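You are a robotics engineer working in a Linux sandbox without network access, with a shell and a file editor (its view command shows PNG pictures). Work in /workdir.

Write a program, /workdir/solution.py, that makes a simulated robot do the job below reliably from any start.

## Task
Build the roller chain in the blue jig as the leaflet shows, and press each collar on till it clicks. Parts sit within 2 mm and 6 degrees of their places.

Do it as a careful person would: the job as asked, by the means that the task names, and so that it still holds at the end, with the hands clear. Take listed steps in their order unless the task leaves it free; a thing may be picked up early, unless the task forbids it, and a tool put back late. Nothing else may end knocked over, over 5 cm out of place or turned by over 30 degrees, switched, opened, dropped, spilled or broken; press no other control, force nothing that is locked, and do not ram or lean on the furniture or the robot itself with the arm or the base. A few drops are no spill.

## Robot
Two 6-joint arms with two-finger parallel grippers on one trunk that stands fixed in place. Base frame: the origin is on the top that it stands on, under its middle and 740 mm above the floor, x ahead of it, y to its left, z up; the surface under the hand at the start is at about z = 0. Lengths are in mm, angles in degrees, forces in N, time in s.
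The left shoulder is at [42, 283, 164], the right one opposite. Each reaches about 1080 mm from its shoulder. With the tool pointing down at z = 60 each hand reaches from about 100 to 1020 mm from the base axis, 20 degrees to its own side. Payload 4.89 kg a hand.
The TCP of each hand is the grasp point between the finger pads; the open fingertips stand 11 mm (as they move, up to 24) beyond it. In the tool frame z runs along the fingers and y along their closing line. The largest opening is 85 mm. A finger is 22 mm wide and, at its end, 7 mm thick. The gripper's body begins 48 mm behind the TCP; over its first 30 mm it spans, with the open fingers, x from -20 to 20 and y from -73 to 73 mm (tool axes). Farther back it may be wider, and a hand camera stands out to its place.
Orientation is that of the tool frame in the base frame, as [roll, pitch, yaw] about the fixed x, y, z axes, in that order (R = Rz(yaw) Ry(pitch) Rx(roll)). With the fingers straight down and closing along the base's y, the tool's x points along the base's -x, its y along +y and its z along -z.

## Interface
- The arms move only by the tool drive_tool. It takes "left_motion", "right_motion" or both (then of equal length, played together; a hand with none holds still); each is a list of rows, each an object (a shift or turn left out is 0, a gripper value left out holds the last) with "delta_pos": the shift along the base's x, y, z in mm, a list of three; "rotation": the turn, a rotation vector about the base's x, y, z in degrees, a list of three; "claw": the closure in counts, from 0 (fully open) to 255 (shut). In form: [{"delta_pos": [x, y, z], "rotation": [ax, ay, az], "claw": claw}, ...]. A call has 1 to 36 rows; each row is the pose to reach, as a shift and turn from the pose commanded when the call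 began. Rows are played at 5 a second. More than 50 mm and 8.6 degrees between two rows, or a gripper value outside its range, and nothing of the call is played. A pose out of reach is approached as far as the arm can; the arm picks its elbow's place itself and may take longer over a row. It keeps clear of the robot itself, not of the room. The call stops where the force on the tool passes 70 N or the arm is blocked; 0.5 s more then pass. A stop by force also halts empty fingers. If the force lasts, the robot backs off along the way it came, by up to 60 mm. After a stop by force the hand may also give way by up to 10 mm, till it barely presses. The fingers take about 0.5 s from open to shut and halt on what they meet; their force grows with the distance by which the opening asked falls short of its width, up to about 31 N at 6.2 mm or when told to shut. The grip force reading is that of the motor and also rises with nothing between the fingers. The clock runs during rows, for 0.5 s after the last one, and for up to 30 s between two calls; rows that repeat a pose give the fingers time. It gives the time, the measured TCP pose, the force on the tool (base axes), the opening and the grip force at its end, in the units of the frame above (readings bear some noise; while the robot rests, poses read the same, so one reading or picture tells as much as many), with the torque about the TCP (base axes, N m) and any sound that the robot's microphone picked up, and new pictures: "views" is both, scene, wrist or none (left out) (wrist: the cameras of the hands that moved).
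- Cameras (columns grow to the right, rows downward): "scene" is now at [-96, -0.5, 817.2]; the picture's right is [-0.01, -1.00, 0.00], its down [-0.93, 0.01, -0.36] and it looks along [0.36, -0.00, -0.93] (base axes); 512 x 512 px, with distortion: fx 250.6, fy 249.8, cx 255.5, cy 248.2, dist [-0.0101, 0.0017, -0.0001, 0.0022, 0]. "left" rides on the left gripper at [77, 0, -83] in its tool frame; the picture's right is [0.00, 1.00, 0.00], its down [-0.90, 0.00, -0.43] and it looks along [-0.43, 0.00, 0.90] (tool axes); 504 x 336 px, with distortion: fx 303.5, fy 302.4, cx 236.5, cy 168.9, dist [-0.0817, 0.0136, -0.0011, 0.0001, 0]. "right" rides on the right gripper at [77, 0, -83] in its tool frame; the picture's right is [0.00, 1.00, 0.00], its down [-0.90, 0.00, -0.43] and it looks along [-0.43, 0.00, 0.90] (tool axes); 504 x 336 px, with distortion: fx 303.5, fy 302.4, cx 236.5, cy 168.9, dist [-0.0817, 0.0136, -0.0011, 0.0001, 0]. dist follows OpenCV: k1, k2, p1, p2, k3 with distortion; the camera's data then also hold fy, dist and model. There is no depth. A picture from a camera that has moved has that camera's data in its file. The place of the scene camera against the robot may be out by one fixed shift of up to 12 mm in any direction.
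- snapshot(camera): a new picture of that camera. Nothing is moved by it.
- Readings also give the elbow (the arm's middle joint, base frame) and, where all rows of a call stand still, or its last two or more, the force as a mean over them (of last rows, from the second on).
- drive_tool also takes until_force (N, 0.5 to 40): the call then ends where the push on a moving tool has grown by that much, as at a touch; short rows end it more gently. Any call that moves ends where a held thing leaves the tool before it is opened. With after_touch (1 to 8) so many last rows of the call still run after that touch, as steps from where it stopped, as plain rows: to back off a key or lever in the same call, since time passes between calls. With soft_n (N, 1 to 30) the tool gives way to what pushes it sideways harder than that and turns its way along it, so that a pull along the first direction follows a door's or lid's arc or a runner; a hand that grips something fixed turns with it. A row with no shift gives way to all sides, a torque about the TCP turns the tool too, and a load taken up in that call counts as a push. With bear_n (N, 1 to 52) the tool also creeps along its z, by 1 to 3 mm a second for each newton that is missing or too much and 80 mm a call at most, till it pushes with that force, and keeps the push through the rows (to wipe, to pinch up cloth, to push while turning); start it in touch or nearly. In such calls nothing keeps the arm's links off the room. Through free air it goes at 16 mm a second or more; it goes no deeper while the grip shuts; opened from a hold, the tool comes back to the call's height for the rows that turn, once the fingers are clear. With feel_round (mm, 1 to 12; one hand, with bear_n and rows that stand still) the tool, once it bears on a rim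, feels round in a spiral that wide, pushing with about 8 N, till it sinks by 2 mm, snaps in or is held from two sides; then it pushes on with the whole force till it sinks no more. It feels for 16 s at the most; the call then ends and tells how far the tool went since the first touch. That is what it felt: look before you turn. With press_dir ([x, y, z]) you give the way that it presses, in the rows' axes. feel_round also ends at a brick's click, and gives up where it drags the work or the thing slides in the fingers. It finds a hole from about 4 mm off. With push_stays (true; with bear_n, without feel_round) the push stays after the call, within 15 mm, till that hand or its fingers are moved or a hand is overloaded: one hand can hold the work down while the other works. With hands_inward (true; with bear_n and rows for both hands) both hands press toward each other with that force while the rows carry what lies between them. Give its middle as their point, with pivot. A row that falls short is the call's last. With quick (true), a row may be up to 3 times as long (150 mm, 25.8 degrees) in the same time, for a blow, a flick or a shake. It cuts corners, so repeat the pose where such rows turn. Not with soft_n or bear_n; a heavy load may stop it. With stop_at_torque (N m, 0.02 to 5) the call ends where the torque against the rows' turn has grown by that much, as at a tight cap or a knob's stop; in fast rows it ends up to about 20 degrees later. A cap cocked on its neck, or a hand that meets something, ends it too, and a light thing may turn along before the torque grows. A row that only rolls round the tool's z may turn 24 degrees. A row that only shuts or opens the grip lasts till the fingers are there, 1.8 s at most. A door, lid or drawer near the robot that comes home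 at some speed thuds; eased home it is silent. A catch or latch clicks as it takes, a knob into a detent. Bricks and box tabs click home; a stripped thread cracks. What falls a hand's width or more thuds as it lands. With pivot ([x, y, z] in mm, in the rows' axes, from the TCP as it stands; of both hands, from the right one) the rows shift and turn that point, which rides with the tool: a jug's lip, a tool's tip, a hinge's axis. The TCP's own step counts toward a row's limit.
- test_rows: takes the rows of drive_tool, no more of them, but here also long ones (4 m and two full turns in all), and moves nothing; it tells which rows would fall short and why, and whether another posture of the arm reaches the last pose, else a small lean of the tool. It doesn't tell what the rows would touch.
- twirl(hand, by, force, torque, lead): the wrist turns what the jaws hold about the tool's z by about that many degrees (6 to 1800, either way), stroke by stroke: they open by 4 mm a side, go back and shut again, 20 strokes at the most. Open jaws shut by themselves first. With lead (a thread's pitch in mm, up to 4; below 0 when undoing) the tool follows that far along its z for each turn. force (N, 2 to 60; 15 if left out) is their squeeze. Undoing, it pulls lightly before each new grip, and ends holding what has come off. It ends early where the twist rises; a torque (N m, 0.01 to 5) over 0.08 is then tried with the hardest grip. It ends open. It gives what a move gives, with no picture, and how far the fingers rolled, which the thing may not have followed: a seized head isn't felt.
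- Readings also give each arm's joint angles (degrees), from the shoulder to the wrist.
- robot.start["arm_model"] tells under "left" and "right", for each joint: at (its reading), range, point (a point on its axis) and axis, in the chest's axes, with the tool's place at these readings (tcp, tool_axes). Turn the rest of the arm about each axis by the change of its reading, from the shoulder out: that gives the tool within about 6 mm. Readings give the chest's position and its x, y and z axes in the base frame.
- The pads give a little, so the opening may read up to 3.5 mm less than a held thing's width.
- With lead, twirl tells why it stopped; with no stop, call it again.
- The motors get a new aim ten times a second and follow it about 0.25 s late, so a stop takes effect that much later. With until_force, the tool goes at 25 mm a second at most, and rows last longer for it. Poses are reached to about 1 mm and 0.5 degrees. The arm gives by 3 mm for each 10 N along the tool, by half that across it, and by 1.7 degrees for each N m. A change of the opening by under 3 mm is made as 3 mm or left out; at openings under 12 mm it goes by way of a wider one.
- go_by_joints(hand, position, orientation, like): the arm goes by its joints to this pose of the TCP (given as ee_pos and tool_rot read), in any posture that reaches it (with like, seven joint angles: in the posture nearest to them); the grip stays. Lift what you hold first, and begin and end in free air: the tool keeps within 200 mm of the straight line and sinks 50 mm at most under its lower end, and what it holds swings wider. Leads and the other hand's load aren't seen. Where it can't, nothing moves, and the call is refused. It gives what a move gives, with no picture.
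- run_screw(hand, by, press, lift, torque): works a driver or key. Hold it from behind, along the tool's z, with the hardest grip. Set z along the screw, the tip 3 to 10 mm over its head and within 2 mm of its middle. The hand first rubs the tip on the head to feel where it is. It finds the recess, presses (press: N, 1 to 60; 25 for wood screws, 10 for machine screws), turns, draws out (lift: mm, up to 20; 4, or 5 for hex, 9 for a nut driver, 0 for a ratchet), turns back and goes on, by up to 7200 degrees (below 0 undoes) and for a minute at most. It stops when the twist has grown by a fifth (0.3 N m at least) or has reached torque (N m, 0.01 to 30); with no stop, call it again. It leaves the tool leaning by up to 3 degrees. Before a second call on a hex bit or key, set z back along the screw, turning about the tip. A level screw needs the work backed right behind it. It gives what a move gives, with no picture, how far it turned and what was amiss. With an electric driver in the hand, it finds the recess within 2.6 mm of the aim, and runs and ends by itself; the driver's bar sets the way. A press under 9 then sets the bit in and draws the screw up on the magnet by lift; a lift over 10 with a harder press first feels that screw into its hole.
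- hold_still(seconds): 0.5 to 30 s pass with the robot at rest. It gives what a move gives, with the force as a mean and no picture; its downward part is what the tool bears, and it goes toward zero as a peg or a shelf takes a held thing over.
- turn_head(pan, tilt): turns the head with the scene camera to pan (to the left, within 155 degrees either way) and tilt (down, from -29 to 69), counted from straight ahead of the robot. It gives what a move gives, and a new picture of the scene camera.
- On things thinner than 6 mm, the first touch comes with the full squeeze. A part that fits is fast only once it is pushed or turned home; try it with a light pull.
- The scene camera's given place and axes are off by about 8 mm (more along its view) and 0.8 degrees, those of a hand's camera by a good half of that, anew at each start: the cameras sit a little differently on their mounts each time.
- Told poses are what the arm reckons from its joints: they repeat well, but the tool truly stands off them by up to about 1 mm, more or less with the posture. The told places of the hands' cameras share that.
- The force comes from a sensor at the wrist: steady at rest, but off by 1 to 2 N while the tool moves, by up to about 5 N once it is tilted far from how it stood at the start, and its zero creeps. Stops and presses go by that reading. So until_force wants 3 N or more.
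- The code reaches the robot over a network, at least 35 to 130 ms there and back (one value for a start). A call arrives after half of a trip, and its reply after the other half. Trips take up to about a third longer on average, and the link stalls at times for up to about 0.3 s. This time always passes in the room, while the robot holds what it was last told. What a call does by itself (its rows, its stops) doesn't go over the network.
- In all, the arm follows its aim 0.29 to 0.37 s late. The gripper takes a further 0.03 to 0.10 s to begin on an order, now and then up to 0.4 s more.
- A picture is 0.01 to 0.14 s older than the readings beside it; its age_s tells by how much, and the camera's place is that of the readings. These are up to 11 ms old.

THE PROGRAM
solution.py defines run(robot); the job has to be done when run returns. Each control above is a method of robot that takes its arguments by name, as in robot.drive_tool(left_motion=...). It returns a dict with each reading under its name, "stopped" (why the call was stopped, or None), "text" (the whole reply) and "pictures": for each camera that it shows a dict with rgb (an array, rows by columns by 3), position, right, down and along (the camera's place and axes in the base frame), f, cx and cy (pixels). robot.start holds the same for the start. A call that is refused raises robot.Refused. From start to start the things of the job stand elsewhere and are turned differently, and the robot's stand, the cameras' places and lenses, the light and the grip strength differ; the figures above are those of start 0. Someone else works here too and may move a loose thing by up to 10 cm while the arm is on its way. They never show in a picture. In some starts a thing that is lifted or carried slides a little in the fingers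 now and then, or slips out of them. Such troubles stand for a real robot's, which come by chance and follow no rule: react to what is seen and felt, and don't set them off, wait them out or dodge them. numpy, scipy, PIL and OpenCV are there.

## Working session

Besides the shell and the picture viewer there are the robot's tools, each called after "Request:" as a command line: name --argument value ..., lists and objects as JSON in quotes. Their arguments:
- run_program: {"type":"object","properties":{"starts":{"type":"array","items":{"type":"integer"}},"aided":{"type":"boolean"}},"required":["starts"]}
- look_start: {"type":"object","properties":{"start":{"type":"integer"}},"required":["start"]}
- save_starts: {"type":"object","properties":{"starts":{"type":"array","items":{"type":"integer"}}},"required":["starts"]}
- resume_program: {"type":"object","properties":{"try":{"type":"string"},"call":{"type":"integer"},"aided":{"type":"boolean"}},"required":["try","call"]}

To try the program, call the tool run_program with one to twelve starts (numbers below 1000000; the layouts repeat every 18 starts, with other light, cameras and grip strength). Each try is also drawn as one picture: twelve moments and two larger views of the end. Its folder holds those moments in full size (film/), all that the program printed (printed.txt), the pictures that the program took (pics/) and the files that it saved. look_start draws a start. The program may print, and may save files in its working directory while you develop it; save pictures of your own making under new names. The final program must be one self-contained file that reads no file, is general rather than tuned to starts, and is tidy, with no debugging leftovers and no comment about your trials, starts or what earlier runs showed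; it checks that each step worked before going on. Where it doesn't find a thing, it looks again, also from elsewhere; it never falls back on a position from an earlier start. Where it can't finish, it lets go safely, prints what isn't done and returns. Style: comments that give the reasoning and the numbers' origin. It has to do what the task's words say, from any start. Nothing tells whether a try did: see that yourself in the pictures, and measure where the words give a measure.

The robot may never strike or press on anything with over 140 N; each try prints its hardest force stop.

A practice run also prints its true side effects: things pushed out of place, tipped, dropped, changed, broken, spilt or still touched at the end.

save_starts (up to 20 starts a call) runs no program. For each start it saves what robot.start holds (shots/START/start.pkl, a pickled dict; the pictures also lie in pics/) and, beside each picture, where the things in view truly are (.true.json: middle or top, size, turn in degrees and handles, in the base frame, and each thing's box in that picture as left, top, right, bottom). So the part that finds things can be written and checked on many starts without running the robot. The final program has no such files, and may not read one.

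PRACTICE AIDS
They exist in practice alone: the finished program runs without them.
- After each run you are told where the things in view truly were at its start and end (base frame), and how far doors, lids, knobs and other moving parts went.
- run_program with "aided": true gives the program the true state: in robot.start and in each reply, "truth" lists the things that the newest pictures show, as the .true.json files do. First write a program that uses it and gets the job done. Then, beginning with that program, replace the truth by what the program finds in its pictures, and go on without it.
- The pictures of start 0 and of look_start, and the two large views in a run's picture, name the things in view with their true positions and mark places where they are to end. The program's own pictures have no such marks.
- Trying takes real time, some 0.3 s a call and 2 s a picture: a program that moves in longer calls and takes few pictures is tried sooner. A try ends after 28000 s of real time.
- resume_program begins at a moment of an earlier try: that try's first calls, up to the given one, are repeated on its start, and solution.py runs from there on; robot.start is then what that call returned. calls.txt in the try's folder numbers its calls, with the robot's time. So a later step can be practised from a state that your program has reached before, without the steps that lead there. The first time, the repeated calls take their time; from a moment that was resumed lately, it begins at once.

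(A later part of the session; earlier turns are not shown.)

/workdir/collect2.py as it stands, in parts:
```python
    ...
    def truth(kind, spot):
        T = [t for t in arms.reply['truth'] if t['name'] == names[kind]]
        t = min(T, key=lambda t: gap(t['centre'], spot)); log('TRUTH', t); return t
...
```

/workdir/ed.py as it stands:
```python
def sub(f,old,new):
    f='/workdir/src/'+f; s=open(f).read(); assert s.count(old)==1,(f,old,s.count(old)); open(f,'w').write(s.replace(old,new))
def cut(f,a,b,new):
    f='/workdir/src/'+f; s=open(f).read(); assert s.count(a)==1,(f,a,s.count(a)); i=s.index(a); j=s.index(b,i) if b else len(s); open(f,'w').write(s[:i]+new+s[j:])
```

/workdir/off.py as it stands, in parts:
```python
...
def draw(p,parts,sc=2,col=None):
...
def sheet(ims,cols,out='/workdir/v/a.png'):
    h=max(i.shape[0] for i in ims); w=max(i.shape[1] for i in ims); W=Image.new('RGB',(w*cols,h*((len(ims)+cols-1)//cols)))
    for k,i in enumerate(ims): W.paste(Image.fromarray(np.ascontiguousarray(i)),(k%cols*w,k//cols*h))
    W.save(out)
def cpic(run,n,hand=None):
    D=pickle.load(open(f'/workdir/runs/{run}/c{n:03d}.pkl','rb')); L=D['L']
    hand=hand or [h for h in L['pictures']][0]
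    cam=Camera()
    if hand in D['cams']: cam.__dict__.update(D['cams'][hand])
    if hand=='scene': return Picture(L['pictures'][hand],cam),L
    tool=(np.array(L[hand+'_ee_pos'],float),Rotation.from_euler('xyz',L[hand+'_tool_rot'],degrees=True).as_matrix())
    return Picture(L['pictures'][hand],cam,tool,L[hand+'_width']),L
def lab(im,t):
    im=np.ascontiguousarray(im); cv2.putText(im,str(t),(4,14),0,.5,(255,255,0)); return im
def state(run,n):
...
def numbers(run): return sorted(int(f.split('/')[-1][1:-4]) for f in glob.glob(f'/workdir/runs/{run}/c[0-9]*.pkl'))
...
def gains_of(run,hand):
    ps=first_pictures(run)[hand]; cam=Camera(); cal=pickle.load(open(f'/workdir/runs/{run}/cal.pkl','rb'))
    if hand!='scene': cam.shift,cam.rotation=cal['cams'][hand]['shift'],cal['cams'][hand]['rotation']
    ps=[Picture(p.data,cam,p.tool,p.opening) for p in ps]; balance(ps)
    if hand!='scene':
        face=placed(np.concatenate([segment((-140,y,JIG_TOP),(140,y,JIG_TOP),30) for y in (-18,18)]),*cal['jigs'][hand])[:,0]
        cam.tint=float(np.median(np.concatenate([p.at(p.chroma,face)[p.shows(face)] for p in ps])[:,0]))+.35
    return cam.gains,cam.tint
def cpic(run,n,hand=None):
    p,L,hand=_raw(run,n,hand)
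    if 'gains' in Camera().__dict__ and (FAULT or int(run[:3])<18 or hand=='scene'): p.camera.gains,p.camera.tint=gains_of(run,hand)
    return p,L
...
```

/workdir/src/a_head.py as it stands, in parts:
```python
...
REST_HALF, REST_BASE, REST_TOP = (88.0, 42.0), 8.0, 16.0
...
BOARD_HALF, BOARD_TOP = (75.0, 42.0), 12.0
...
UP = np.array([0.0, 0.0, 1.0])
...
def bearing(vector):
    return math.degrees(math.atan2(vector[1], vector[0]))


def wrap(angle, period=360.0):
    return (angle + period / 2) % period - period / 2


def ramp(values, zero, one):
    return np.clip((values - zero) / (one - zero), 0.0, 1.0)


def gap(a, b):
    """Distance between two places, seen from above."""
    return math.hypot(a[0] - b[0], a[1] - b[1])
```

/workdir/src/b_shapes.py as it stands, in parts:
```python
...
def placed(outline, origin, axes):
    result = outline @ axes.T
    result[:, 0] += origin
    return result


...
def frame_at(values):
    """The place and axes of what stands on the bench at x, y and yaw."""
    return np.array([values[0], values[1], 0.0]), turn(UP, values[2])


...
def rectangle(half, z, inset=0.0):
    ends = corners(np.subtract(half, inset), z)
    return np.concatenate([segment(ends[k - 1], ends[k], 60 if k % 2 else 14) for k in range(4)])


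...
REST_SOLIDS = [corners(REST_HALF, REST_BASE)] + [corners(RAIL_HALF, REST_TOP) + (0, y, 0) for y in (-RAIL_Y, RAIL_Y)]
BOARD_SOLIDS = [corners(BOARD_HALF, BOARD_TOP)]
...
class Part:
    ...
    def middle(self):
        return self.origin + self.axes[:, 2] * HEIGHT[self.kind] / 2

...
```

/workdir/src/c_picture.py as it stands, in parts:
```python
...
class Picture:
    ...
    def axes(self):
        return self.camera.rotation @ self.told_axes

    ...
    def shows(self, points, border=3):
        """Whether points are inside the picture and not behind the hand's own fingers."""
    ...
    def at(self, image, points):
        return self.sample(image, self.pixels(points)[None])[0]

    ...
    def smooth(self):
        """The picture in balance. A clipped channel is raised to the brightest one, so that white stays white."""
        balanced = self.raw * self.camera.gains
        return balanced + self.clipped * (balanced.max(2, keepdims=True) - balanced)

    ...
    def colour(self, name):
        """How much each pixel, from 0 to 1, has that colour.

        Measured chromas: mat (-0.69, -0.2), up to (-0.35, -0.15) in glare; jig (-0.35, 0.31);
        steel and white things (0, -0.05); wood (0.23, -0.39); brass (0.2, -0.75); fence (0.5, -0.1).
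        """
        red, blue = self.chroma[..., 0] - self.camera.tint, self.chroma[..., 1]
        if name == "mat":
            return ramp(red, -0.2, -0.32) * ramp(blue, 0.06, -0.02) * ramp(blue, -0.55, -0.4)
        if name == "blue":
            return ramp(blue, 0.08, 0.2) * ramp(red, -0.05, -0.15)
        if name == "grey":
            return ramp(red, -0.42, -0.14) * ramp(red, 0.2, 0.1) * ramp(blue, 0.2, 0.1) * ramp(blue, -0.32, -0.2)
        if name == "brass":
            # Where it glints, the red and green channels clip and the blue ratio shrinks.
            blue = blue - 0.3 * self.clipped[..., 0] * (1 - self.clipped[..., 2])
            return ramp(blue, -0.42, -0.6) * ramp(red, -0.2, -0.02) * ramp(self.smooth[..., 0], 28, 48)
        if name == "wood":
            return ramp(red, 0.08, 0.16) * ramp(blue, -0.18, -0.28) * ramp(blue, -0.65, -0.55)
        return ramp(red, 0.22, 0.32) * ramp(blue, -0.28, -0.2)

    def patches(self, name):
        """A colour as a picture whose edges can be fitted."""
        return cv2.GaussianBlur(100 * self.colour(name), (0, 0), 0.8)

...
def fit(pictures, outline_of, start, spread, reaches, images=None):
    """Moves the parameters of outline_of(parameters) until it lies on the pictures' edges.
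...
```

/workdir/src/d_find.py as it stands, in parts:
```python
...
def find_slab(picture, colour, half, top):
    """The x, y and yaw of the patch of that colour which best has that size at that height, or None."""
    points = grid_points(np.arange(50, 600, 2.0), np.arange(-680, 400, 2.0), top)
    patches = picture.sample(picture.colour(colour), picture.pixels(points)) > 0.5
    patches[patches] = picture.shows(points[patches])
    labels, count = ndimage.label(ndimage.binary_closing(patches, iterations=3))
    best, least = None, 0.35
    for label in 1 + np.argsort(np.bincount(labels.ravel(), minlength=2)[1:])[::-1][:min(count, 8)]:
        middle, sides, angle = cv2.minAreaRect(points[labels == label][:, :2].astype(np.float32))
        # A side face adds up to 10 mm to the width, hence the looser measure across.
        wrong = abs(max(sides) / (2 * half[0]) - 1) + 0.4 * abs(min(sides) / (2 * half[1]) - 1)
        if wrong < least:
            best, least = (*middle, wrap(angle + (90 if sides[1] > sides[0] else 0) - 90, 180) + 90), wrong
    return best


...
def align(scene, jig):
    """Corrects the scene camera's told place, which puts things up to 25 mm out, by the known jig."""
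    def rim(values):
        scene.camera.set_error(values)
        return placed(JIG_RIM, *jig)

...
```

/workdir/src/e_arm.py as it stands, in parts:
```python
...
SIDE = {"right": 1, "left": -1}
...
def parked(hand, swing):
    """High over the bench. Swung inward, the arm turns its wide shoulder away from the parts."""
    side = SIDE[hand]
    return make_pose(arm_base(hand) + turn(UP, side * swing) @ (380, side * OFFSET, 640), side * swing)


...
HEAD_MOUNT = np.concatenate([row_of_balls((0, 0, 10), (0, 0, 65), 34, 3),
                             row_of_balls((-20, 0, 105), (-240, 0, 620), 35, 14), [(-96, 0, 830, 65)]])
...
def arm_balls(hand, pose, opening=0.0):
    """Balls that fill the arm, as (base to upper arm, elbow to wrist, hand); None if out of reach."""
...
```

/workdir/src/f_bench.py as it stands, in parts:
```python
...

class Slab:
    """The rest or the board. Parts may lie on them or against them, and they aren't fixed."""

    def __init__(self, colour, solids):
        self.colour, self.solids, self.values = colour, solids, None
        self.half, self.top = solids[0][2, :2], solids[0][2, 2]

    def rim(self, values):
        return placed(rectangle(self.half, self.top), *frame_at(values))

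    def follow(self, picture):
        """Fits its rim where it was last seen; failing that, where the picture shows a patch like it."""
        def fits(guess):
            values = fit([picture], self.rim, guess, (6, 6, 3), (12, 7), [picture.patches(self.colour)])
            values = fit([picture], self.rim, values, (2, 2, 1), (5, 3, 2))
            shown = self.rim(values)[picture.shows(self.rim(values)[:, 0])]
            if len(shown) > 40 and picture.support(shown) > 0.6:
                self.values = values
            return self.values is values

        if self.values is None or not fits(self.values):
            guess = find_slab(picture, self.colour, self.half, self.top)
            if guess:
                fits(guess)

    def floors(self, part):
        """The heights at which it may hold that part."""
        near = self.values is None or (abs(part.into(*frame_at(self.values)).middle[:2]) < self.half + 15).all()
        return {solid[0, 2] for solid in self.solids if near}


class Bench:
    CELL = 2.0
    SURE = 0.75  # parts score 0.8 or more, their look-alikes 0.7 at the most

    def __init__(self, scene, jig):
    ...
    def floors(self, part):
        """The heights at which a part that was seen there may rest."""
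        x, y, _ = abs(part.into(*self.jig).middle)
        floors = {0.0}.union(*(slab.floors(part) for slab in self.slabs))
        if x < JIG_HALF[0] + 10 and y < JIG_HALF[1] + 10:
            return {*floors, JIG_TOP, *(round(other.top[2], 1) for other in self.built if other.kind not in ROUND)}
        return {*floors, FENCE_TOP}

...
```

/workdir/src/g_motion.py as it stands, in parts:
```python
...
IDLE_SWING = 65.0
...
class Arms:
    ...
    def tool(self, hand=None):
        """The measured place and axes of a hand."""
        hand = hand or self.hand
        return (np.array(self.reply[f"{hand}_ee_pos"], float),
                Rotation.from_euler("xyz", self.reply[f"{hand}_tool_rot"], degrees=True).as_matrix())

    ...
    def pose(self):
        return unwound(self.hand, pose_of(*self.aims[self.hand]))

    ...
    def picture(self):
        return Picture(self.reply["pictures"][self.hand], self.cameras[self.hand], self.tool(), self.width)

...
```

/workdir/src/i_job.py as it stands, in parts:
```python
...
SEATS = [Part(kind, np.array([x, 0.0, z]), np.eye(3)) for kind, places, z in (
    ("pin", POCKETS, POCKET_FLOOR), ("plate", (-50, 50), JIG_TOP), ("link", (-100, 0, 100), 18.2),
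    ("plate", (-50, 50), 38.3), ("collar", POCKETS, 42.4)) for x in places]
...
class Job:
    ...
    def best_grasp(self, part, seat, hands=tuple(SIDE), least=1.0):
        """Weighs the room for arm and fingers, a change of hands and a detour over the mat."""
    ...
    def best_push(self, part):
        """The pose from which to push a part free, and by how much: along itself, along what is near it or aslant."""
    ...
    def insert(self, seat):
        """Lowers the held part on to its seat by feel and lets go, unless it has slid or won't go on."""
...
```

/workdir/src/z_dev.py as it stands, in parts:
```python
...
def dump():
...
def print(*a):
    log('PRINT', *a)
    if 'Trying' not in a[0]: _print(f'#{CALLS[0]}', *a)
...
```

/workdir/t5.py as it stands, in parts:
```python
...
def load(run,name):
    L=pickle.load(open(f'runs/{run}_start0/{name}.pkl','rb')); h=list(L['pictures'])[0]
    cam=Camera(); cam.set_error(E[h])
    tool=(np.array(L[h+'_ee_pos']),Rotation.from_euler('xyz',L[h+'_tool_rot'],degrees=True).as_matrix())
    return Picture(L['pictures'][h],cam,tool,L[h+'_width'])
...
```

View /workdir/v/a.png

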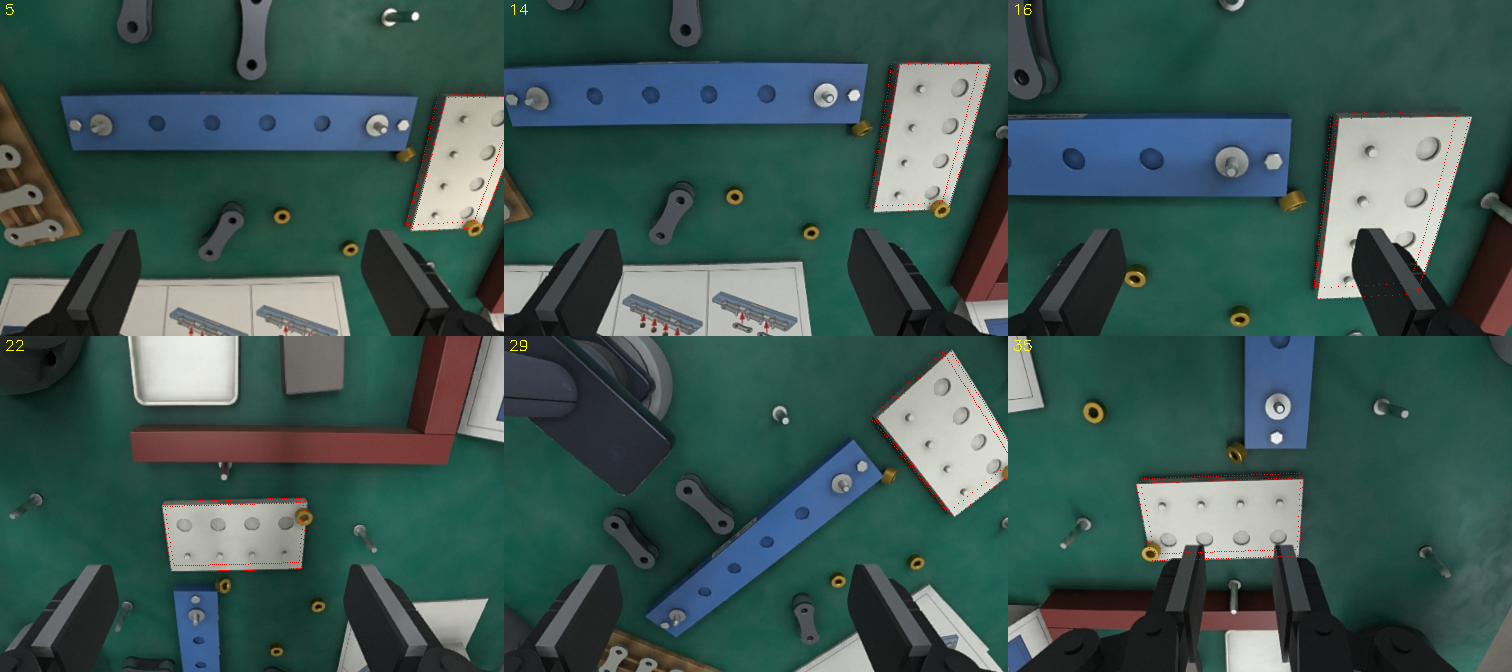

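```bash
cd /workdir && cat > t47.py <<'EOF'
from off import *
run=sys.argv[1]; r='runs/'+run; cal=pickle.load(open(f'{r}/cal.pkl','rb'))
ns=numbers(run); scene,L=cpic(run,ns[0],'scene'); align(scene,cal['jigs']['left'])
k=int(sys.argv[2])
s=[Slab("wood", REST_SOLIDS), Slab("grey", BOARD_SOLIDS)][k]; name=['plate rest','white pin board'][k]
s.follow(scene); print('scene',s.values,[ (t['centre'],t['yaw']) for t in L['truth'] if t['name']==name])
log=open(f'{r}/log.txt').read().split('\n')
looks={int(l.split()[0][1:]) for l in log if ' look_at ' in l and 'RAISED' not in l}
ims=[]; truth={}
for n in ns[1:]:
    p,L=cpic(run,n); h=list(L['pictures'])[0]
    if n<22: p.camera.__dict__.update(cal['cams'][h])
    if not(n in looks or n<22 or p.tool[0][2]>200): continue
    for t in L['truth']: truth[t['name']]=t
    old=s.values; s.follow(p); t=truth.get(name)
    if s.values is not old and t:
        e=np.r_[s.values[:2]-t['centre'][:2],wrap(s.values[2]-t['yaw']-90,180)]
        print(n,e.round(1),end=' | ')
        if np.hypot(*e[:2])>4 and len(ims)<6: ims.append(lab(draw(p,[s.rim(s.values)],1),n))
if ims: sheet(ims,3)
EOF
for s in 032_start103 032_start120 032_start122 032_start124; do python3 t47.py $s 1; echo; done
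```

```text
scene [265.36 190.64   0.78] []
5 [-0.  -8.  -0.5] | 6 [-4.4 -3.9 -0.6] | 15 [  0.7 -10.7  -0.3] | 17 [ -0.3 -15.1   2.5] | 22 [ 0.1  0.7 -0.4] | 23 [ 0.6  0.7 -0.5] | 27 [ 0.5  0.9 -0.3] | 28 [ 0.4  0.3 -0.4] | 29 [ 0.1  1.2 -0.4] | 34 [ 0.3  1.2 -0.4] | 35 [ 0.4 -0.8 -2.6] | 36 [ 0.2 -5.9 -0.5] | 38 [ 0.   0.8 -0.5] | 39 [ 0.1  0.7 -0.4] | 40 [-0.1  0.7 -0.5] | 42 [-5.7  0.8 -0.5] | 53 [ 0.1  0.6 -0.5] | 54 [ 3.7  0.6 -0.5] | 64 [-7.6  0.8 -0.4] | 75 [-0.1  0.8 -0.4] | 76 [-0.   0.9 -0.4] | 77 [ 0.1  0.8 -0.4] | 78 [ 0.   1.  -0.4] | 86 [-0.6 -6.4 -0.8] | 87 [-1.3 -0.2 -0.6] | 88 [-1.   7.6 -0.5] | 90 [ 222.8 -377.1   -0.7] | 95 [   9.4 -477.1   12.3] | 110 [   7.3 -474.6   12.5] | 112 [-0.4  0.9 -0.4] | 113 [ 186.8 -192.5   89.7] | 114 [-0.3  0.9 -0.4] | 213 [-0.1  0.  -0.5] | 214 [-0.3  0.4 -0.6] | 227 [-0.8  0.4 -0.4] | 228 [3.7 1.1 0.7] | 235 [ 244.7 -141.    -1.4] | 236 [4.3 1.2 1.3] | 238 [-0.2  0.4  0.3] | 239 [ 0.2 -0.2  0.2] | 240 [0.1 0.  0.2] | 241 [ 0.1 -0.2  0.2] | 242 [ 0.1 -0.   0.2] | 243 [-0.6  0.   0.3] | 244 [0.1 0.1 0.1] | 247 [0.3 0.3 0.2] | 248 [4.3 0.4 0.3] | 256 [5.4 0.5 0.3] | 257 [8.9 0.9 0.2] | 270 [0.7 0.4 0.2] | 272 [0.5 0.4 0.1] | 274 [0.5 0.  0.2] | 275 [0.6 0.5 0.2] | 279 [ 0.1 -0.1  0. ] | 280 [6.5 0.9 0. ] | 281 [-0.3  0.3  0.3] | 282 [-0.5  0.1  0.1] | 286 [-0.1 -0.1  0.3] | 287 [-0.2  0.1  0.1] | 292 [0.2 0.  0.2] | 297 [1.  0.7 0.3] | 305 [1.  0.8 0.3] | 308 [1.  0.5 0.3] | 309 [1.2 1.  0.4] | 313 [-4.8  0.8  0.3] | 314 [1.1 0.5 0.3] | 318 [0.9 7.4 0.3] | 332 [ 234.3 -483.2   -1.7] | 334 [-0.2  0.1  0.3] | 335 [ 0.  -0.1  0.2] | 342 [1.1 0.9 0.3] | 343 [1.1 0.7 0.3] | 344 [ 1.4 -2.6  0.3] | 351 [0.8 0.8 0.2] | 353 [1.  0.7 0.3] | 354 [7.2 0.8 0.3] | 359 [0.8 0.6 0.3] | 372 [0.9 0.2 0.1] | 373 [0.4 0.2 0.1] | 375 [  72.7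 -765.9   -3.1] | 377 [-1.4  7.   0.2] | 378 [0.4 0.3 0.1] | 383 [0.2 0.3 0.2] | 384 [0.4 0.3 0.1] | 385 [ 0.7 -3.1  0.2] | 393 [-0.2  0.   0.2] | 394 [0.3 0.3 0.1] | 398 [-0.8 -0.1  0.2] | 399 [-0.5  0.3  0.3] | 407 [-0.5 -0.4  0.1] | 408 [-0.4 -0.1  0.2] | 409 [-4.3  0.   0.2] | 416 [-0.7  0.2  0.2] | 417 [-2.9 -0.2  0.2] | 424 [-0.6 -0.   0.1] | 425 [-3.   0.2  0.1] | 434 [-1.3  0.3  0.1] | 435 [-0.8  0.1  0.1] | 436 [-0.7  0.2  0.1] | 443 [-0.4  0.1  0.1] | 444 [-2.9 -0.   0.1] | 451 [-0.4  0.1  0.1] | 452 [-3.2  0.   0.1] | 462 [-0.8 -0.   0.2] | 463 [-0.9  0.3  0. ] | 464 [-0.3  0.2  0.1] | 474 [-1.1  0.4  0. ] | 475 [4.2 1.  0. ] | 483 [-1.7  3.   2.1] | 484 [-0.8  0.6  0.1] | 485 [-0.4  0.3  0. ] | 502 [-0.   1.   0.2] | 503 [0.1 0.9 0.2] | 511 [-0.1  0.8  0.2] | 512 [-0.2  0.9  0.2] | 522 [ 5.3 -0.2  0.2] | 523 [0.1 0.  0.1] | 524 [0.1 0.2 0.1] | 532 [0.1 0.5 0.1] | 535 [-0.1 -0.5  0.1] | 536 [-0.3  0.1  0.1] | 537 [-0.1  0.2  0.1] | 551 [0.2 0.6 0.2] | 559 [ 225.2 -502.5  -22.1] | 
scene [568.01 328.08  88.5 ] []
14 [ 0.7 -8.8 -0.2] | 17 [  0.9 -18.9  -0. ] | 21 [ 0.7 -1.  -0.2] | 22 [ -36.  -781.    -0.1] | 23 [ 0.7 -1.1 -0.1] | 24 [ 0.4 -1.3 -0.2] | 32 [ 0.8 -1.1 -0.2] | 41 [-4.2 -1.1 -0.3] | 42 [-6.6 -3.2 -2.5] | 50 [ 0.8 -0.9 -0.2] | 51 [ 1.2 -0.7 -0.1] | 64 [  1.  -10.6  -0.1] | 76 [ 1.1 -8.4 -0.1] | 86 [ 0.7 -1.  -0.1] | 87 [ 1.  -1.1 -0.1] | 97 [ -74.  -465.7   -9.9] | 98 [ -74.1 -466.7   -9.6] | 111 [ -75.2 -464.4   -9. ] | 122 [-7.5  0.6  0.1] | 144 [-53.6 141.6  85.7] | 164 [-0.8  0.4 -0.1] | 172 [-0.8 -8.9  0.4] | 173 [ -0.3 -15.2  -0.7] | 256 [-0.4 -9.5  0.1] | 
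scene [314.77 202.72 179.58] []
5 [-0.7 -8.  -0. ] | 6 [-4.   0.1 -0.2] | 14 [-0.5 -7.4  0. ] | 17 [ -0.3 -19.1  -0. ] | 22 [ 0.2  0.  -0. ] | 23 [ 0.4  0.3 -0.2] | 36 [-4.6  0.   0. ] | 37 [ 0.4  0.1 -0. ] | 38 [-0.3  7.3 -0.1] | 42 [-6.   0.2 -0.3] | 53 [-0.1 -0.4  0.1] | 54 [ 0.  -0.3  0. ] | 67 [-1.4 -9.  -0.1] | 78 [-5.7  0.1  0. ] | 79 [-8.1  0.3  0.1] | 89 [-103.4 -514.7  -10.4] | 100 [-109.5 -513.3  -10.2] | 133 [-121.9 -505.7   -9.9] | 144 [-116.6 -508.9  -10.4] | 145 [-107.  -508.8  -10.5] | 155 [-106.3 -510.9  -10. ] | 156 [-104.7 -507.7  -10.5] | 164 [ -93.6 -512.4  -10.5] | 182 [ -91.2 -509.4  -10.7] | 
scene [316.3  206.49  -0.31] []
5 [-0.1 -7.1  0. ] | 10 [  0.9 -15.7   2.9] | 14 [-0.7 -8.4 -0.1] | 16 [-0.6 -5.8 -0.2] | 17 [ -1.1 -16.9   1.6] | 22 [-0.8 -2.3  0. ] | 23 [-1.2 -2.4 -0.1] | 48 [-0.9 -1.7 -0.1] | 49 [-1.  -1.4  0.1] | 150 [ 182.9 -278.9   89.5] | 164 [ 183.9 -280.4   89.4] | 178 [-0.3 -0.2 -0. ] | 192 [-7.5  0.2 -0. ] | 201 [-9.1  0.1 -0.1] | 
```

View /workdir/v/a.png

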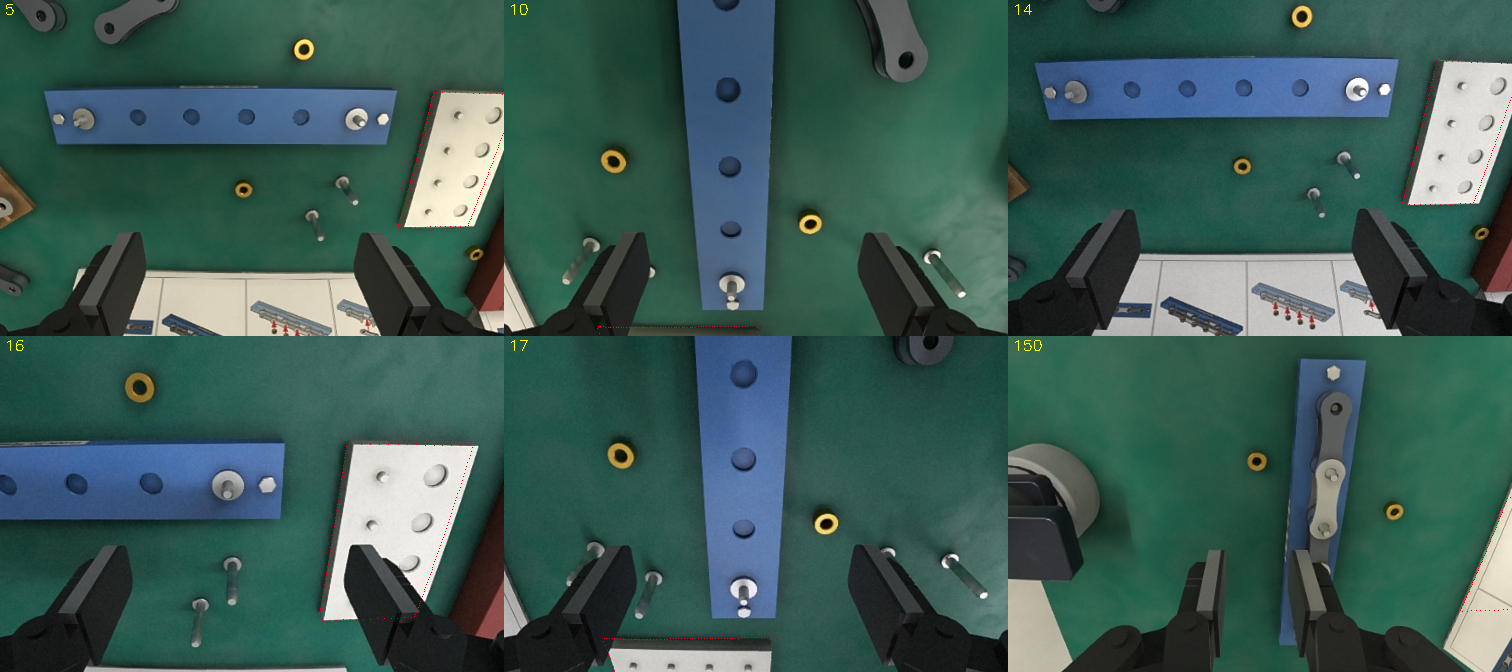

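```bash
cd /workdir && cat > e.py <<'EOF'
from ed import *
cut('src/f_bench.py','class Slab:','    def floors(self, part):\n        """The heights at which it may hold','''class Slab:
    """The rest or the board. Parts may lie on them or against them, and they aren't fixed."""

    def __init__(self, colour, solids, foot):
        """foot is how far down its sides its colour goes."""
        self.colour, self.solids, self.foot, self.values = colour, solids, foot, None
        self.half, self.top = solids[0][2, :2], solids[0][2, 2]

    def outline(self, eye, values, inset=0.0):
        rim = placed(rectangle(self.half, self.top, inset), *frame_at(values))
        rim[(np.cross(rim[:, 1], UP) * (eye - rim[:, 0])).sum(1) > 0, 0, 2] = self.foot
        return rim

    def match(self, picture, patch, values):
        """For each point of its outline: 1 with its colour within and not without, 0 if unseen, else -1."""
        inside, outside = (self.outline(picture.eye, values, inset)[:, 0] for inset in (3, -3))
        contrast = picture.at(patch, inside) - picture.at(patch, outside)
        return np.where(contrast > 30, 1, -1) * picture.shows(inside) * picture.shows(outside)

    def follow(self, picture):
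        """Fits it where it was last seen, and where the picture shows a whole patch like it."""
        def outline(values):
            return self.outline(picture.eye, values)

        patch, known = picture.patches(self.colour), self.values
        # A part of a leaflet looks just like a part of the board, so a new place needs more of a match.
        best = 20 if known is None else max(20, self.match(picture, patch, known).sum())
        for guess, extra in ((known, 0), (find_slab(picture, self.colour, self.half, self.top), 50)):
            if guess is not None:
                values = fit([picture], outline, guess, (4, 4, 2), (10, 6, 3, 2), [patch])
                match = self.match(picture, patch, values).sum() - extra
                if match > best:
                    best, self.values = match, values

''')
sub('src/f_bench.py','[Slab("wood", REST_SOLIDS), Slab("grey", BOARD_SOLIDS)]','[Slab("wood", REST_SOLIDS, 0.0), Slab("white", BOARD_SOLIDS, BOARD_TOP)]')
sub('src/c_picture.py','''        if name == "brass":''','''        if name == "white":
            return self.colour("grey") * ramp(self.smooth[..., 1] / self.mat_brightness, 1.0, 1.6)
        if name == "brass":''')
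EOF
python3 e.py; sed -i 's/\[Slab("wood", REST_SOLIDS), Slab("grey", BOARD_SOLIDS)\]/[Slab("wood", REST_SOLIDS, 0.0), Slab("white", BOARD_SOLIDS, BOARD_TOP)]/; s/s.rim(s.values)/s.outline(p.eye,s.values)/' t45.py t47.py; cat ed.py; (python3 t45.py 0 2 > o1.txt &  python3 t45.py 1 2 > o2.txt; wait); cat o1.txt o2.txt
```

```text
def sub(f,old,new):
    f='/workdir/src/'+f; s=open(f).read(); assert s.count(old)==1,(f,old,s.count(old)); open(f,'w').write(s.replace(old,new))
def cut(f,a,b,new):
    f='/workdir/src/'+f; s=open(f).read(); assert s.count(a)==1,(f,a,s.count(a)); i=s.index(a); j=s.index(b,i) if b else len(s); open(f,'w').write(s[:i]+new+s[j:])Traceback (most recent call last):
  File "/workdir/e.py", line 2, in <module>
    cut('src/f_bench.py','class Slab:','    def floors(self, part):\n        """The heights at which it may hold','''class Slab:
    ~~~^^^^^^^^^^^^^^^^^^^^^^^^^^^^^^^^^^^^^^^^^^^^^^^^^^^^^^^^^^^^^^^^^^^^^^^^^^^^^^^^^^^^^^^^^^^^^^^^^^^^^^^^^^^^^^^^^^^^^^^^^
        """The rest or the board. Parts may lie on them or against them, and they aren't fixed."""
        ^^^^^^^^^^^^^^^^^^^^^^^^^^^^^^^^^^^^^^^^^^^^^^^^^^^^^^^^^^^^^^^^^^^^^^^^^^^^^^^^^^^^^^^^^^
    ...<31 lines>...
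    
    
    ''')
    ^^^^
  File "/workdir/ed.py", line 4, in cut
    f='/workdir/src/'+f; s=open(f).read(); assert s.count(a)==1,(f,a,s.count(a)); i=s.index(a); j=s.index(b,i) if b else len(s); open(f,'w').write(s[:i]+new+s[j:])
                           ~~~~^^^
FileNotFoundError: [Errno 2] No such file or directory: '/workdir/src/src/f_bench.py'
Traceback (most recent call last):
  File "/workdir/t45.py", line 7, in <module>
    slabs=[Slab("wood", REST_SOLIDS, 0.0), Slab("white", BOARD_SOLIDS, BOARD_TOP)]; names=['plate rest','white pin board']
           ~~~~^^^^^^^^^^^^^^^^^^^^^^^^^^
TypeError: Slab.__init__() takes 3 positional arguments but 4 were given
Traceback (most recent call last):
  File "/workdir/t45.py", line 7, in <module>
    slabs=[Slab("wood", REST_SOLIDS, 0.0), Slab("white", BOARD_SOLIDS, BOARD_TOP)]; names=['plate rest','white pin board']
           ~~~~^^^^^^^^^^^^^^^^^^^^^^^^^^
TypeError: Slab.__init__() takes 3 positional arguments but 4 were given
```

```bash
cd /workdir && sed -i "s#'src/#'#" e.py && python3 e.py && (python3 t45.py 0 2 > o1.txt &  python3 t45.py 1 2 > o2.txt; wait); cat o1.txt o2.txt | sed 's/array//g'
```

```text
031_start100 [False, True] [0, 0] [(5, ([1.7, 0.2]), ([1.9, 0.2])), (1, ([1.2, 0. ]), ([1.2, 0. ]))] 5.9
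031_start84 [False, True] [0, 0] [(5, ([1.1, 0.5]), ([1.5, 0.5])), (4, ([0.8, 0.4]), ([1.7, 1.2]))] 5.3
031_start86 [False, True] [0, 0] [(4, ([1.3, 0.4]), ([1.7, 0.7])), (1, ([1.5, 0.2]), ([1.5, 0.2]))] 5.0
031_start88 [False, True] [0, 0] [(4, ([1. , 0.4]), ([1.1, 0.5])), (2, ([1.3, 0.2]), ([1.5, 0.4]))] 4.8
031_start93 [False, True] [0, 0] [(5, ([0.9, 0.1]), ([2.1, 0.1])), (2, ([0.4, 0. ]), ([0.4, 0. ]))] 6.4
032_start103 [False, True] [0, 0] [(4, ([1. , 0.3]), ([1.5, 0.3])), (26, ([0.6, 0.3]), ([2. , 0.8]))] 30.2
032_start121 [False, True] [0, 0] [(4, ([1.1, 0.3]), ([1.5, 0.3])), (8, ([2.2, 1. ]), ([11.2,  3. ]))] 8.1
032_start123 [False, True] [0, 0] [(4, ([1.4, 0.1]), ([1.7, 0.3])), (2, ([1. , 0.1]), ([1.3, 0.1]))] 5.9
032_start125 [False, True] [0, 0] [(4, ([1.2, 0.7]), ([1.7, 0.8])), (6, ([1.1, 0.4]), ([1.7, 0.7]))] 5.3
032_start127 [False, True] [0, 0] [(5, ([1.4, 0.4]), ([1.9, 0.5])), (3, ([0.5, 0.1]), ([0.7, 0.1]))] 6.3
032_start129 [False, True] [0, 0] [(4, ([1. , 0.3]), ([1.1, 0.4])), (2, ([0.7, 0.2]), ([1.2, 0.2]))] 6.4
031_start101 [False, True] [0, 0] [(4, ([0.9, 0.2]), ([1.8, 0.2])), (1, ([1.3, 0. ]), ([1.3, 0. ]))] 7.5
031_start119 [False, True] [0, 0] [(4, ([0.9, 0.2]), ([2.4, 0.4])), (1, ([1.5, 0.1]), ([1.5, 0.1]))] 6.5
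031_start85 [False, True] [0, 0] [(4, ([1.3, 0.4]), ([1.8, 0.4])), (9, ([1.1, 0.6]), ([1.9, 1. ]))] 6.2
031_start87 [False, True] [0, 0] [(4, ([1.1, 0.1]), ([1.9, 0.2])), (3, ([0.6, 0.3]), ([0.6, 0.3]))] 5.0
031_start89 [False, True] [0, 0] [(4, ([2.2, 0.3]), ([2.3, 0.5])), (5, ([1. , 0.2]), ([1.3, 0.4]))] 6.1
031_start94 [False, True] [0, 0] [(8, ([1. , 0.3]), ([2.1, 0.3])), (3, ([0.9, 0. ]), ([0.9, 0. ]))] 7.5
032_start120 [False, True] [0, 0] [(5, ([1.1, 0.4]), ([2.9, 0.5])), (4, ([2.3, 0.4]), ([2.6, 0.6]))] 6.8
032_start122 [False, True] [0, 0] [(5, ([1.6, 0.4]), ([2.1, 0.6])), (1, ([0.3, 0.1]), ([0.3, 0.1]))] 6.2
032_start124 [False, True] [0, 0] [(4, ([1.5, 0.4]), ([2.9, 0.4])), (2, ([1.3, 0.1]), ([2.2, 0.2]))] 5.1
032_start126 [False, True] [1, 0] [(4, ([1.7, 0. ]), ([2.3, 0. ])), (4, ([0.9, 0.4]), ([1.2, 0.9]))] 5.5
032_start128 [False, True] [0, 0] [(33, ([2.4, 0.4]), ([22.5,  1.2])), None] 12.5
032_start130 [False, True] [0, 0] [(33, ([1.3, 0.2]), ([1.7, 0.4])), (1, ([1.2, 0.9]), ([1.2, 0.9]))] 14.4
```

```bash
cd /workdir && python3 t47.py 032_start121 1; echo; python3 t47.py 032_start126 0; echo;  python3 t47.py 032_start128 0; cat > t48.py <<'EOF'
from off import *
ims=[]
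for run in ('032_start126','032_start128','032_start130'):
    cal=pickle.load(open(f'runs/{run}/cal.pkl','rb')); ns=numbers(run); scene,L=cpic(run,ns[0],'scene'); align(scene,cal['jigs']['left'])
    print(find_slab(scene,'wood',REST_HALF,8))
    ims+= [cv2.resize(scene.data['rgb'][120:380,130:450],None,fx=1.5,fy=1.5), cv2.resize(np.repeat((scene.colour('wood')*255).astype(np.uint8)[120:380,130:450,None],3,2),None,fx=1.5,fy=1.5)]
sheet(ims[::2]+ims[1::2],3,'v/b.png')
EOF
python3 t48.py
```

```text
scene [262.91 191.25   1.4 ] []
14 [-0.8 -0.1 -0.7] | 22 [-0.8  1.2 -0.5] | 32 [-0.7 -0.7 -1. ] | 33 [-0.2  0.8 -0.2] | 34 [-1.3  1.7 -0.5] | 37 [-0.8 -0.6 -0.8] | 48 [ 0.1  1.3 -0.8] | 60 [ 0.1 -0.5 -1. ] | 140 [-0.9 -0.1  0.1] | 153 [-0.3 -1.1 -1. ] | 239 [-0.3  0.3  0. ] | 256 [ 0.5 -0.4 -0.3] | 
scene None []
72 [-0.7 -0.9  0. ] | 119 [ 3.7 -3.5 -0.2] | 130 [ 1.1 -2.   0. ] | 
scene None []
20 [-0.2 -0.1 -0.2] | 27 [ 1.8 -4.3 -0.3] | 28 [-0.8 -0.7 -0.3] | 39 [-2.1 -0.6 -0.1] | 47 [ 2.4 -2.4  0.3] | 97 [-0.4  2.5 -0.3] | 112 [ 0.4  1.7 -0.4] | 168 [ 0.8 -0.1  0.2] | 199 [-13.1   2.7  -0.2] | 207 [1.4 0.1 0.7] | 208 [1.3 0.  0.4] | 214 [1.  0.  0.2] | 221 [ 2.  -0.   0.2] | 229 [1.3 0.3 0.6] | 237 [ 0.6 -0.4  0.2] | 244 [ 1.4 -0.5  0.2] | 251 [ 1.3  0.4 -0.2] | 252 [ 0.8  0.5 -0.2] | 260 [ 1.7 -0.2  0.1] | 268 [0.9 0.3 0.2] | 275 [ 1.4  0.  -0.1] | 282 [ 1.9 -0.2 -0.3] | 297 [1.4 0.3 0.3] | 304 [ 1.6  0.4 -0.1] | 311 [0.9 0.4 0.5] | 325 [1.4 0.3 0.4] | 332 [ 1.   0.2 -0.2] | 339 [ 1.4 -0.2  0.4] | 347 [1.4 0.6 0. ] | 362 [ 1.5 -0.1 -0.5] | 378 [-22.4   2.   -0.1] | 385 [ 1.3 -0.1  0.3] | 386 [ 1.2 -0.1  0.5] | None
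None
(227.32188415527344, -287.9064636230469, 178.85424041748047)
```

View /workdir/v/b.png

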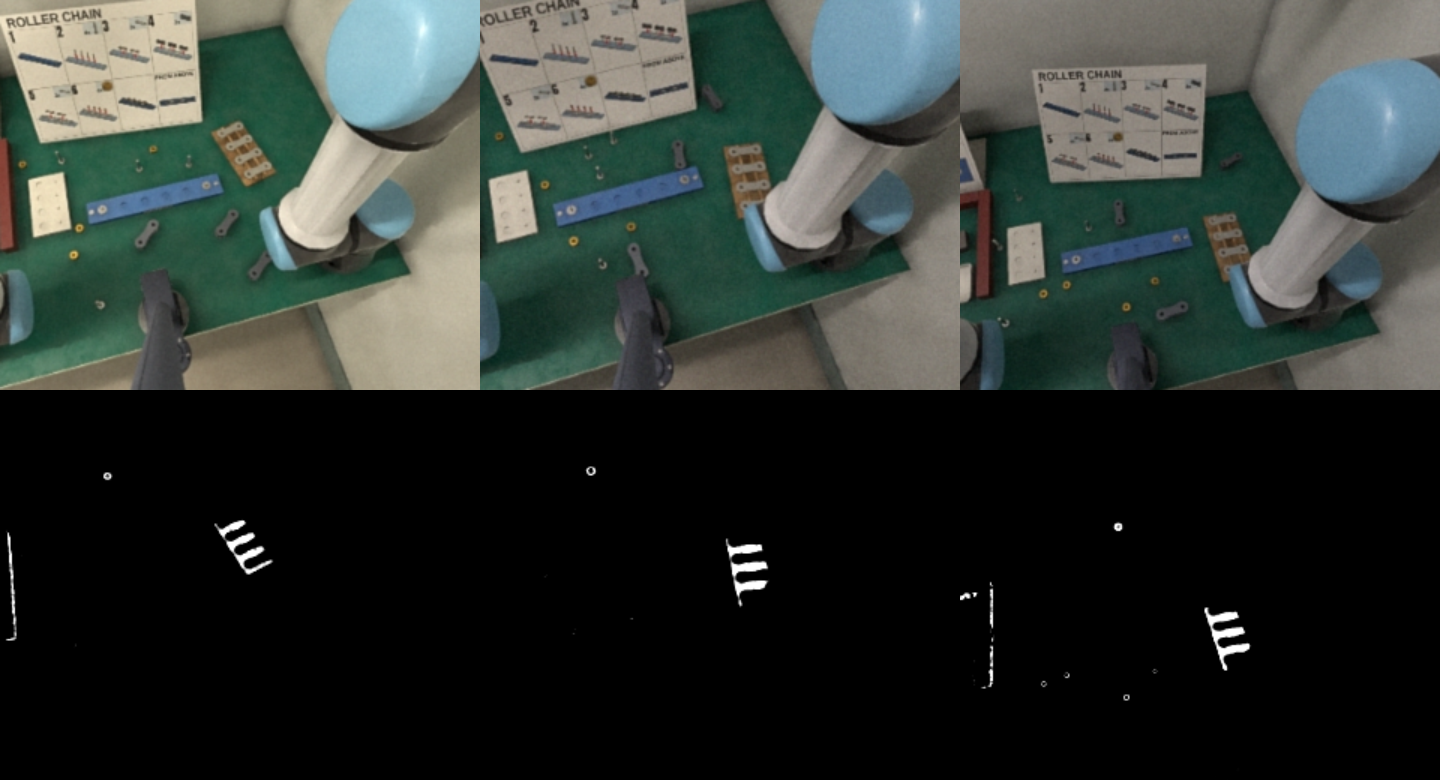

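```bash
cd /workdir && cat > e.py <<'EOF'
from ed import *
cut('f_bench.py','''        patch, known = picture.patches(self.colour), self.values''','''    def floors(self, part):
        """The heights at which it may hold''','''        patch, known = picture.patches(self.colour), self.values
        best = 20 if known is None else max(20, self.match(picture, patch, known).sum())
        for guess in (known, find_slab(picture, self.colour, self.half, self.top)):
            if guess is not None:
                values = fit([picture], outline, guess, (4, 4, 2), (10, 6, 3, 2), [patch])
                # A piece of a leaflet looks just like a piece of the board, so a far place has to match better.
                match = self.match(picture, patch, values).sum() - 60 * (known is not None and gap(values, known) > 80)
                if match > best:
                    best, self.values = match, values

''')
sub('d_find.py','''    labels, count = ndimage.label(ndimage.binary_closing(patches, iterations=3))''','''    # Close the gaps that parts lying on it leave.
    labels, count = ndimage.label(ndimage.binary_closing(patches, iterations=3))''')
EOF
python3 e.py && (python3 t45.py 0 2 > o1.txt &  python3 t45.py 1 2 > o2.txt; wait); cat o1.txt o2.txt | sed 's/array//g'
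```

```text
031_start100 [False, True] [0, 0] [(5, ([1.7, 0.2]), ([1.9, 0.2])), (1, ([1.2, 0. ]), ([1.2, 0. ]))] 6.3
031_start84 [False, True] [0, 0] [(5, ([1.6, 0.4]), ([2.1, 0.6])), (4, ([0.8, 0.4]), ([1.7, 1.2]))] 6.5
031_start86 [False, True] [0, 0] [(4, ([1.3, 0.4]), ([1.7, 0.7])), (1, ([1.5, 0.2]), ([1.5, 0.2]))] 5.9
031_start88 [False, True] [0, 0] [(4, ([1. , 0.4]), ([1.1, 0.5])), (2, ([1.3, 0.2]), ([1.5, 0.4]))] 5.6
031_start93 [False, True] [0, 0] [(5, ([0.9, 0.1]), ([2.1, 0.1])), (2, ([0.4, 0. ]), ([0.4, 0. ]))] 6.7
032_start103 [False, True] [0, 0] [(4, ([1. , 0.3]), ([1.5, 0.3])), (26, ([0.6, 0.3]), ([2. , 0.8]))] 34.9
032_start121 [False, True] [0, 0] [(4, ([1.2, 0.3]), ([1.5, 0.3])), (8, ([0.7, 0.6]), ([1.3, 1. ]))] 8.0
032_start123 [False, True] [0, 0] [(4, ([1.4, 0.1]), ([1.7, 0.3])), (2, ([1. , 0.1]), ([1.3, 0.1]))] 6.2
032_start125 [False, True] [0, 0] [(4, ([1.2, 0.7]), ([1.7, 0.8])), (6, ([1.1, 0.4]), ([1.7, 0.7]))] 5.8
032_start127 [False, True] [0, 0] [(5, ([1.4, 0.4]), ([1.9, 0.5])), (3, ([0.5, 0.1]), ([0.7, 0.1]))] 7.2
032_start129 [False, True] [0, 0] [(4, ([1.2, 0.2]), ([1.4, 0.2])), (2, ([0.7, 0.2]), ([1.2, 0.2]))] 6.7
031_start101 [False, True] [0, 0] [(4, ([0.9, 0.2]), ([1.8, 0.2])), (1, ([1.3, 0. ]), ([1.3, 0. ]))] 8.6
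031_start119 [False, True] [0, 0] [(4, ([0.9, 0.2]), ([2.4, 0.4])), (1, ([1.5, 0.1]), ([1.5, 0.1]))] 6.9
031_start85 [False, True] [0, 0] [(4, ([1.5, 0.3]), ([1.8, 0.4])), (9, ([1.1, 0.6]), ([1.9, 1. ]))] 8.0
031_start87 [False, True] [0, 0] [(4, ([1.1, 0.1]), ([1.9, 0.2])), (3, ([0.6, 0.3]), ([0.6, 0.3]))] 5.3
031_start89 [False, True] [0, 0] [(4, ([2.3, 0.4]), ([2.3, 0.5])), (5, ([1. , 0.2]), ([1.3, 0.4]))] 7.1
031_start94 [False, True] [0, 0] [(8, ([1. , 0.3]), ([2.1, 0.3])), (3, ([0.9, 0. ]), ([0.9, 0. ]))] 8.4
032_start120 [False, True] [0, 0] [(5, ([1.1, 0.4]), ([2.9, 0.5])), (4, ([2.3, 0.4]), ([2.6, 0.6]))] 8.5
032_start122 [False, True] [0, 0] [(5, ([1.6, 0.4]), ([2.1, 0.6])), (1, ([0.3, 0.1]), ([0.3, 0.1]))] 7.0
032_start124 [False, True] [0, 0] [(4, ([1.5, 0.4]), ([2.9, 0.4])), (2, ([1.3, 0.1]), ([2.2, 0.2]))] 6.0
032_start126 [False, True] [0, 0] [(5, ([1.8, 0. ]), ([2.3, 0.1])), (4, ([0.9, 0.4]), ([1.2, 0.9]))] 5.9
032_start128 [False, True] [0, 0] [(33, ([2.3, 0.4]), ([18.4,  1.2])), None] 12.8
032_start130 [False, True] [0, 0] [(33, ([1.3, 0.2]), ([1.7, 0.4])), (1, ([1.2, 0.9]), ([1.2, 0.9]))] 14.6
```

```bash
cd /workdir && cat >> off.py <<'EOF'
def slabs_at(run,n):
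    import os
    f=f'/workdir/runs/{run}/slabs{n}.pkl'
    slabs=[Slab("wood", REST_SOLIDS, 0.0), Slab("white", BOARD_SOLIDS, BOARD_TOP)]
    if os.path.exists(f):
        for s,v in zip(slabs,pickle.load(open(f,'rb'))): s.values=v
        return slabs
    for k in numbers(run)[1:]:
        if 21<k<=n:
            p,L=cpic(run,k)
            for s in slabs: s.follow(p)
    pickle.dump([s.values for s in slabs],open(f,'wb'))
    return slabs
def state2(run,n):
    j=state(run,n)
    if not hasattr(j.bench,'slabs'):
        j.bench.slabs=slabs_at(run,n); j.failed_grasps=[]; j.nudges=[]
    j.arms.idle={hand: np.concatenate([*arm_balls(hand, parked(hand, IDLE_SWING)), HEAD_MOUNT]) for hand in SIDE}
    return j
def fmt(x):
    if isinstance(x, Part): return f"{x.kind}{x.middle.round(1).tolist()} y{bearing(x.axes[:,0]):.0f} l{x.lean:.0f} s{x.score:.2f}"
    if isinstance(x, Grasp): return f"G({x.hand} {x.pose.round(1).tolist()} o{x.opening} c{x.cost:.0f} {'E' if x.exact else 'rough'})"
    return str(x)
EOF
cat > t49.py <<'EOF'
from off import *
for arg in sys.argv[1:]:
    run,n,kind=arg.split(':'); n=int(n); j=state2(run,n)
    print(run,n,[None if s.values is None else s.values.round(1) for s in j.bench.slabs], j.arms.hand)
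    for part in j.bench.loose:
        if part.kind==kind:
            seat=next(s for s in SEATS[len(j.filled):] if s.kind==kind)
            t0=time.time(); g=j.best_grasp(part,seat); t1=time.time()
            j.bench.loose.remove(part); p=j.best_push(part); j.bench.loose.insert(0,part)
            print('  ',fmt(part),fmt(g),'push',p,f'{t1-t0:.1f} {time.time()-t1:.1f}s', j.bench.floors(part))
EOF
python3 t49.py 032_start130:176:plate 032_start130:181:plate 032_start128:173:plate 032_start128:181:plate 032_start128:197:plate 032_start128:204:plate 032_start103:233:collar 032_start103:303:collar 032_start103:391:collar
```

```text
032_start130 176 [array([ 224. , -290.7,  178.4]), array([314.3, 205.3,   0.1])] left
032_start130 181 [array([ 224. , -290.7,  178.4]), array([314.3, 205.3,   0.1])] left
   plate[121.8, -288.5, 2.1] y-88 l0 s0.90 None push (array([ 121.13, -241.03,   27.6 ,   -1.6 ,   20.  ]), array([ -0.5 , -17.99,   0.  ])) 0.1 1.6s {0.0, np.float64(8.0), 42.0, np.float64(16.0)}
032_start128 173 [array([ 229.8, -305.7,  170.9]), array([313.8, 207.8,   0.5])] left
032_start128 181 [array([ 229.8, -305.7,  170.9]), array([313.8, 207.8,   0.5])] left
   plate[159.0, -297.9, 15.7] y-12 l32 s0.94 G(left [159.2, -296.8, 30.5, 78.2, 37.1] o85 c108 rough) push (array([ 104.91, -282.95,   34.21,   33.16,   35.  ]), array([17.62, -3.69,  0.  ])) 0.1 1.3s {0.0, np.float64(8.0), 42.0, np.float64(16.0)}
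032_start128 197 [array([ 231.3, -304. ,  170.2]), array([313.8, 207.8,   0.5])] left
   plate[181.5, -301.5, 16.0] y168 l31 s0.97 G(left [181.1, -303.4, 30.1, 257.8, -25.7] o85 c105 rough) push (array([ 236.  , -308.79,   40.6 ,  440.24,  -20.  ]), array([-17.74,   3.05,   0.  ])) 0.1 0.7s {0.0, np.float64(8.0), 42.0, np.float64(16.0)}
032_start128 204 [array([ 231.3, -304. ,  170.2]), array([313.8, 207.8,   0.5])] left
   plate[198.5, -300.8, 15.2] y171 l22 s0.98 G(left [197.9, -304.4, 29.7, 261.1, -17.4] o85 c108 rough) push (array([ 253.49, -304.43,   36.21,  261.1 ,  -35.  ]), array([-17.78,   2.78,   0.  ])) 0.1 0.9s {0.0, np.float64(8.0), 42.0, np.float64(16.0)}
032_start103 233 [array([ 272.9, -283.3,   14.3]), array([262.8, 192.1,   1.9])] left
   collar[250.9, 126.7, 8.5] y0 l0 s1.00 G(left [247.3, 123.1, 30.1, 225.0, 0.0] o27.0 c101 rough) push (array([276.68, 111.78,  29.3 , 195.  ,   0.  ]), array([-15.59,   9.  ,   0.  ])) 0.2 0.5s {0.0, np.float64(38.5), np.float64(42.6), 14.0, np.float64(18.3)}
   collar[317.4, 220.0, 8.4] y120 l90 s0.64 None push (array([332.93, 239.94,  30.21, -74.95,  35.  ]), array([ -8.99, -15.6 ,   0.  ])) 0.0 0.2s {0.0, 42.0, np.float64(12.0)}
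032_start103 303 [array([ 272.4, -282.4,   14.2]), array([255.6, 189.4,   3.1])] right
   collar[237.1, 131.6, 8.4] y62 l90 s0.69 None push (array([211.28, 125.2 ,  30.21, 273.14,  35.  ]), array([17.97,  0.99,  0.  ])) 0.0 1.4s {0.0, 42.0, np.float64(12.0)}
032_start103 391 [array([ 273. , -282.5,   14.1]), array([256.2, 189.8,   2.9])] left
   collar[207.1, 130.7, 8.4] y94 l90 s0.73 None push (array([230.22, 125.73,  27.21, 269.92,  35.  ]), array([-18.  ,   0.02,   0.  ])) 0.0 0.3s {0.0, 42.0, np.float64(12.0)}
```

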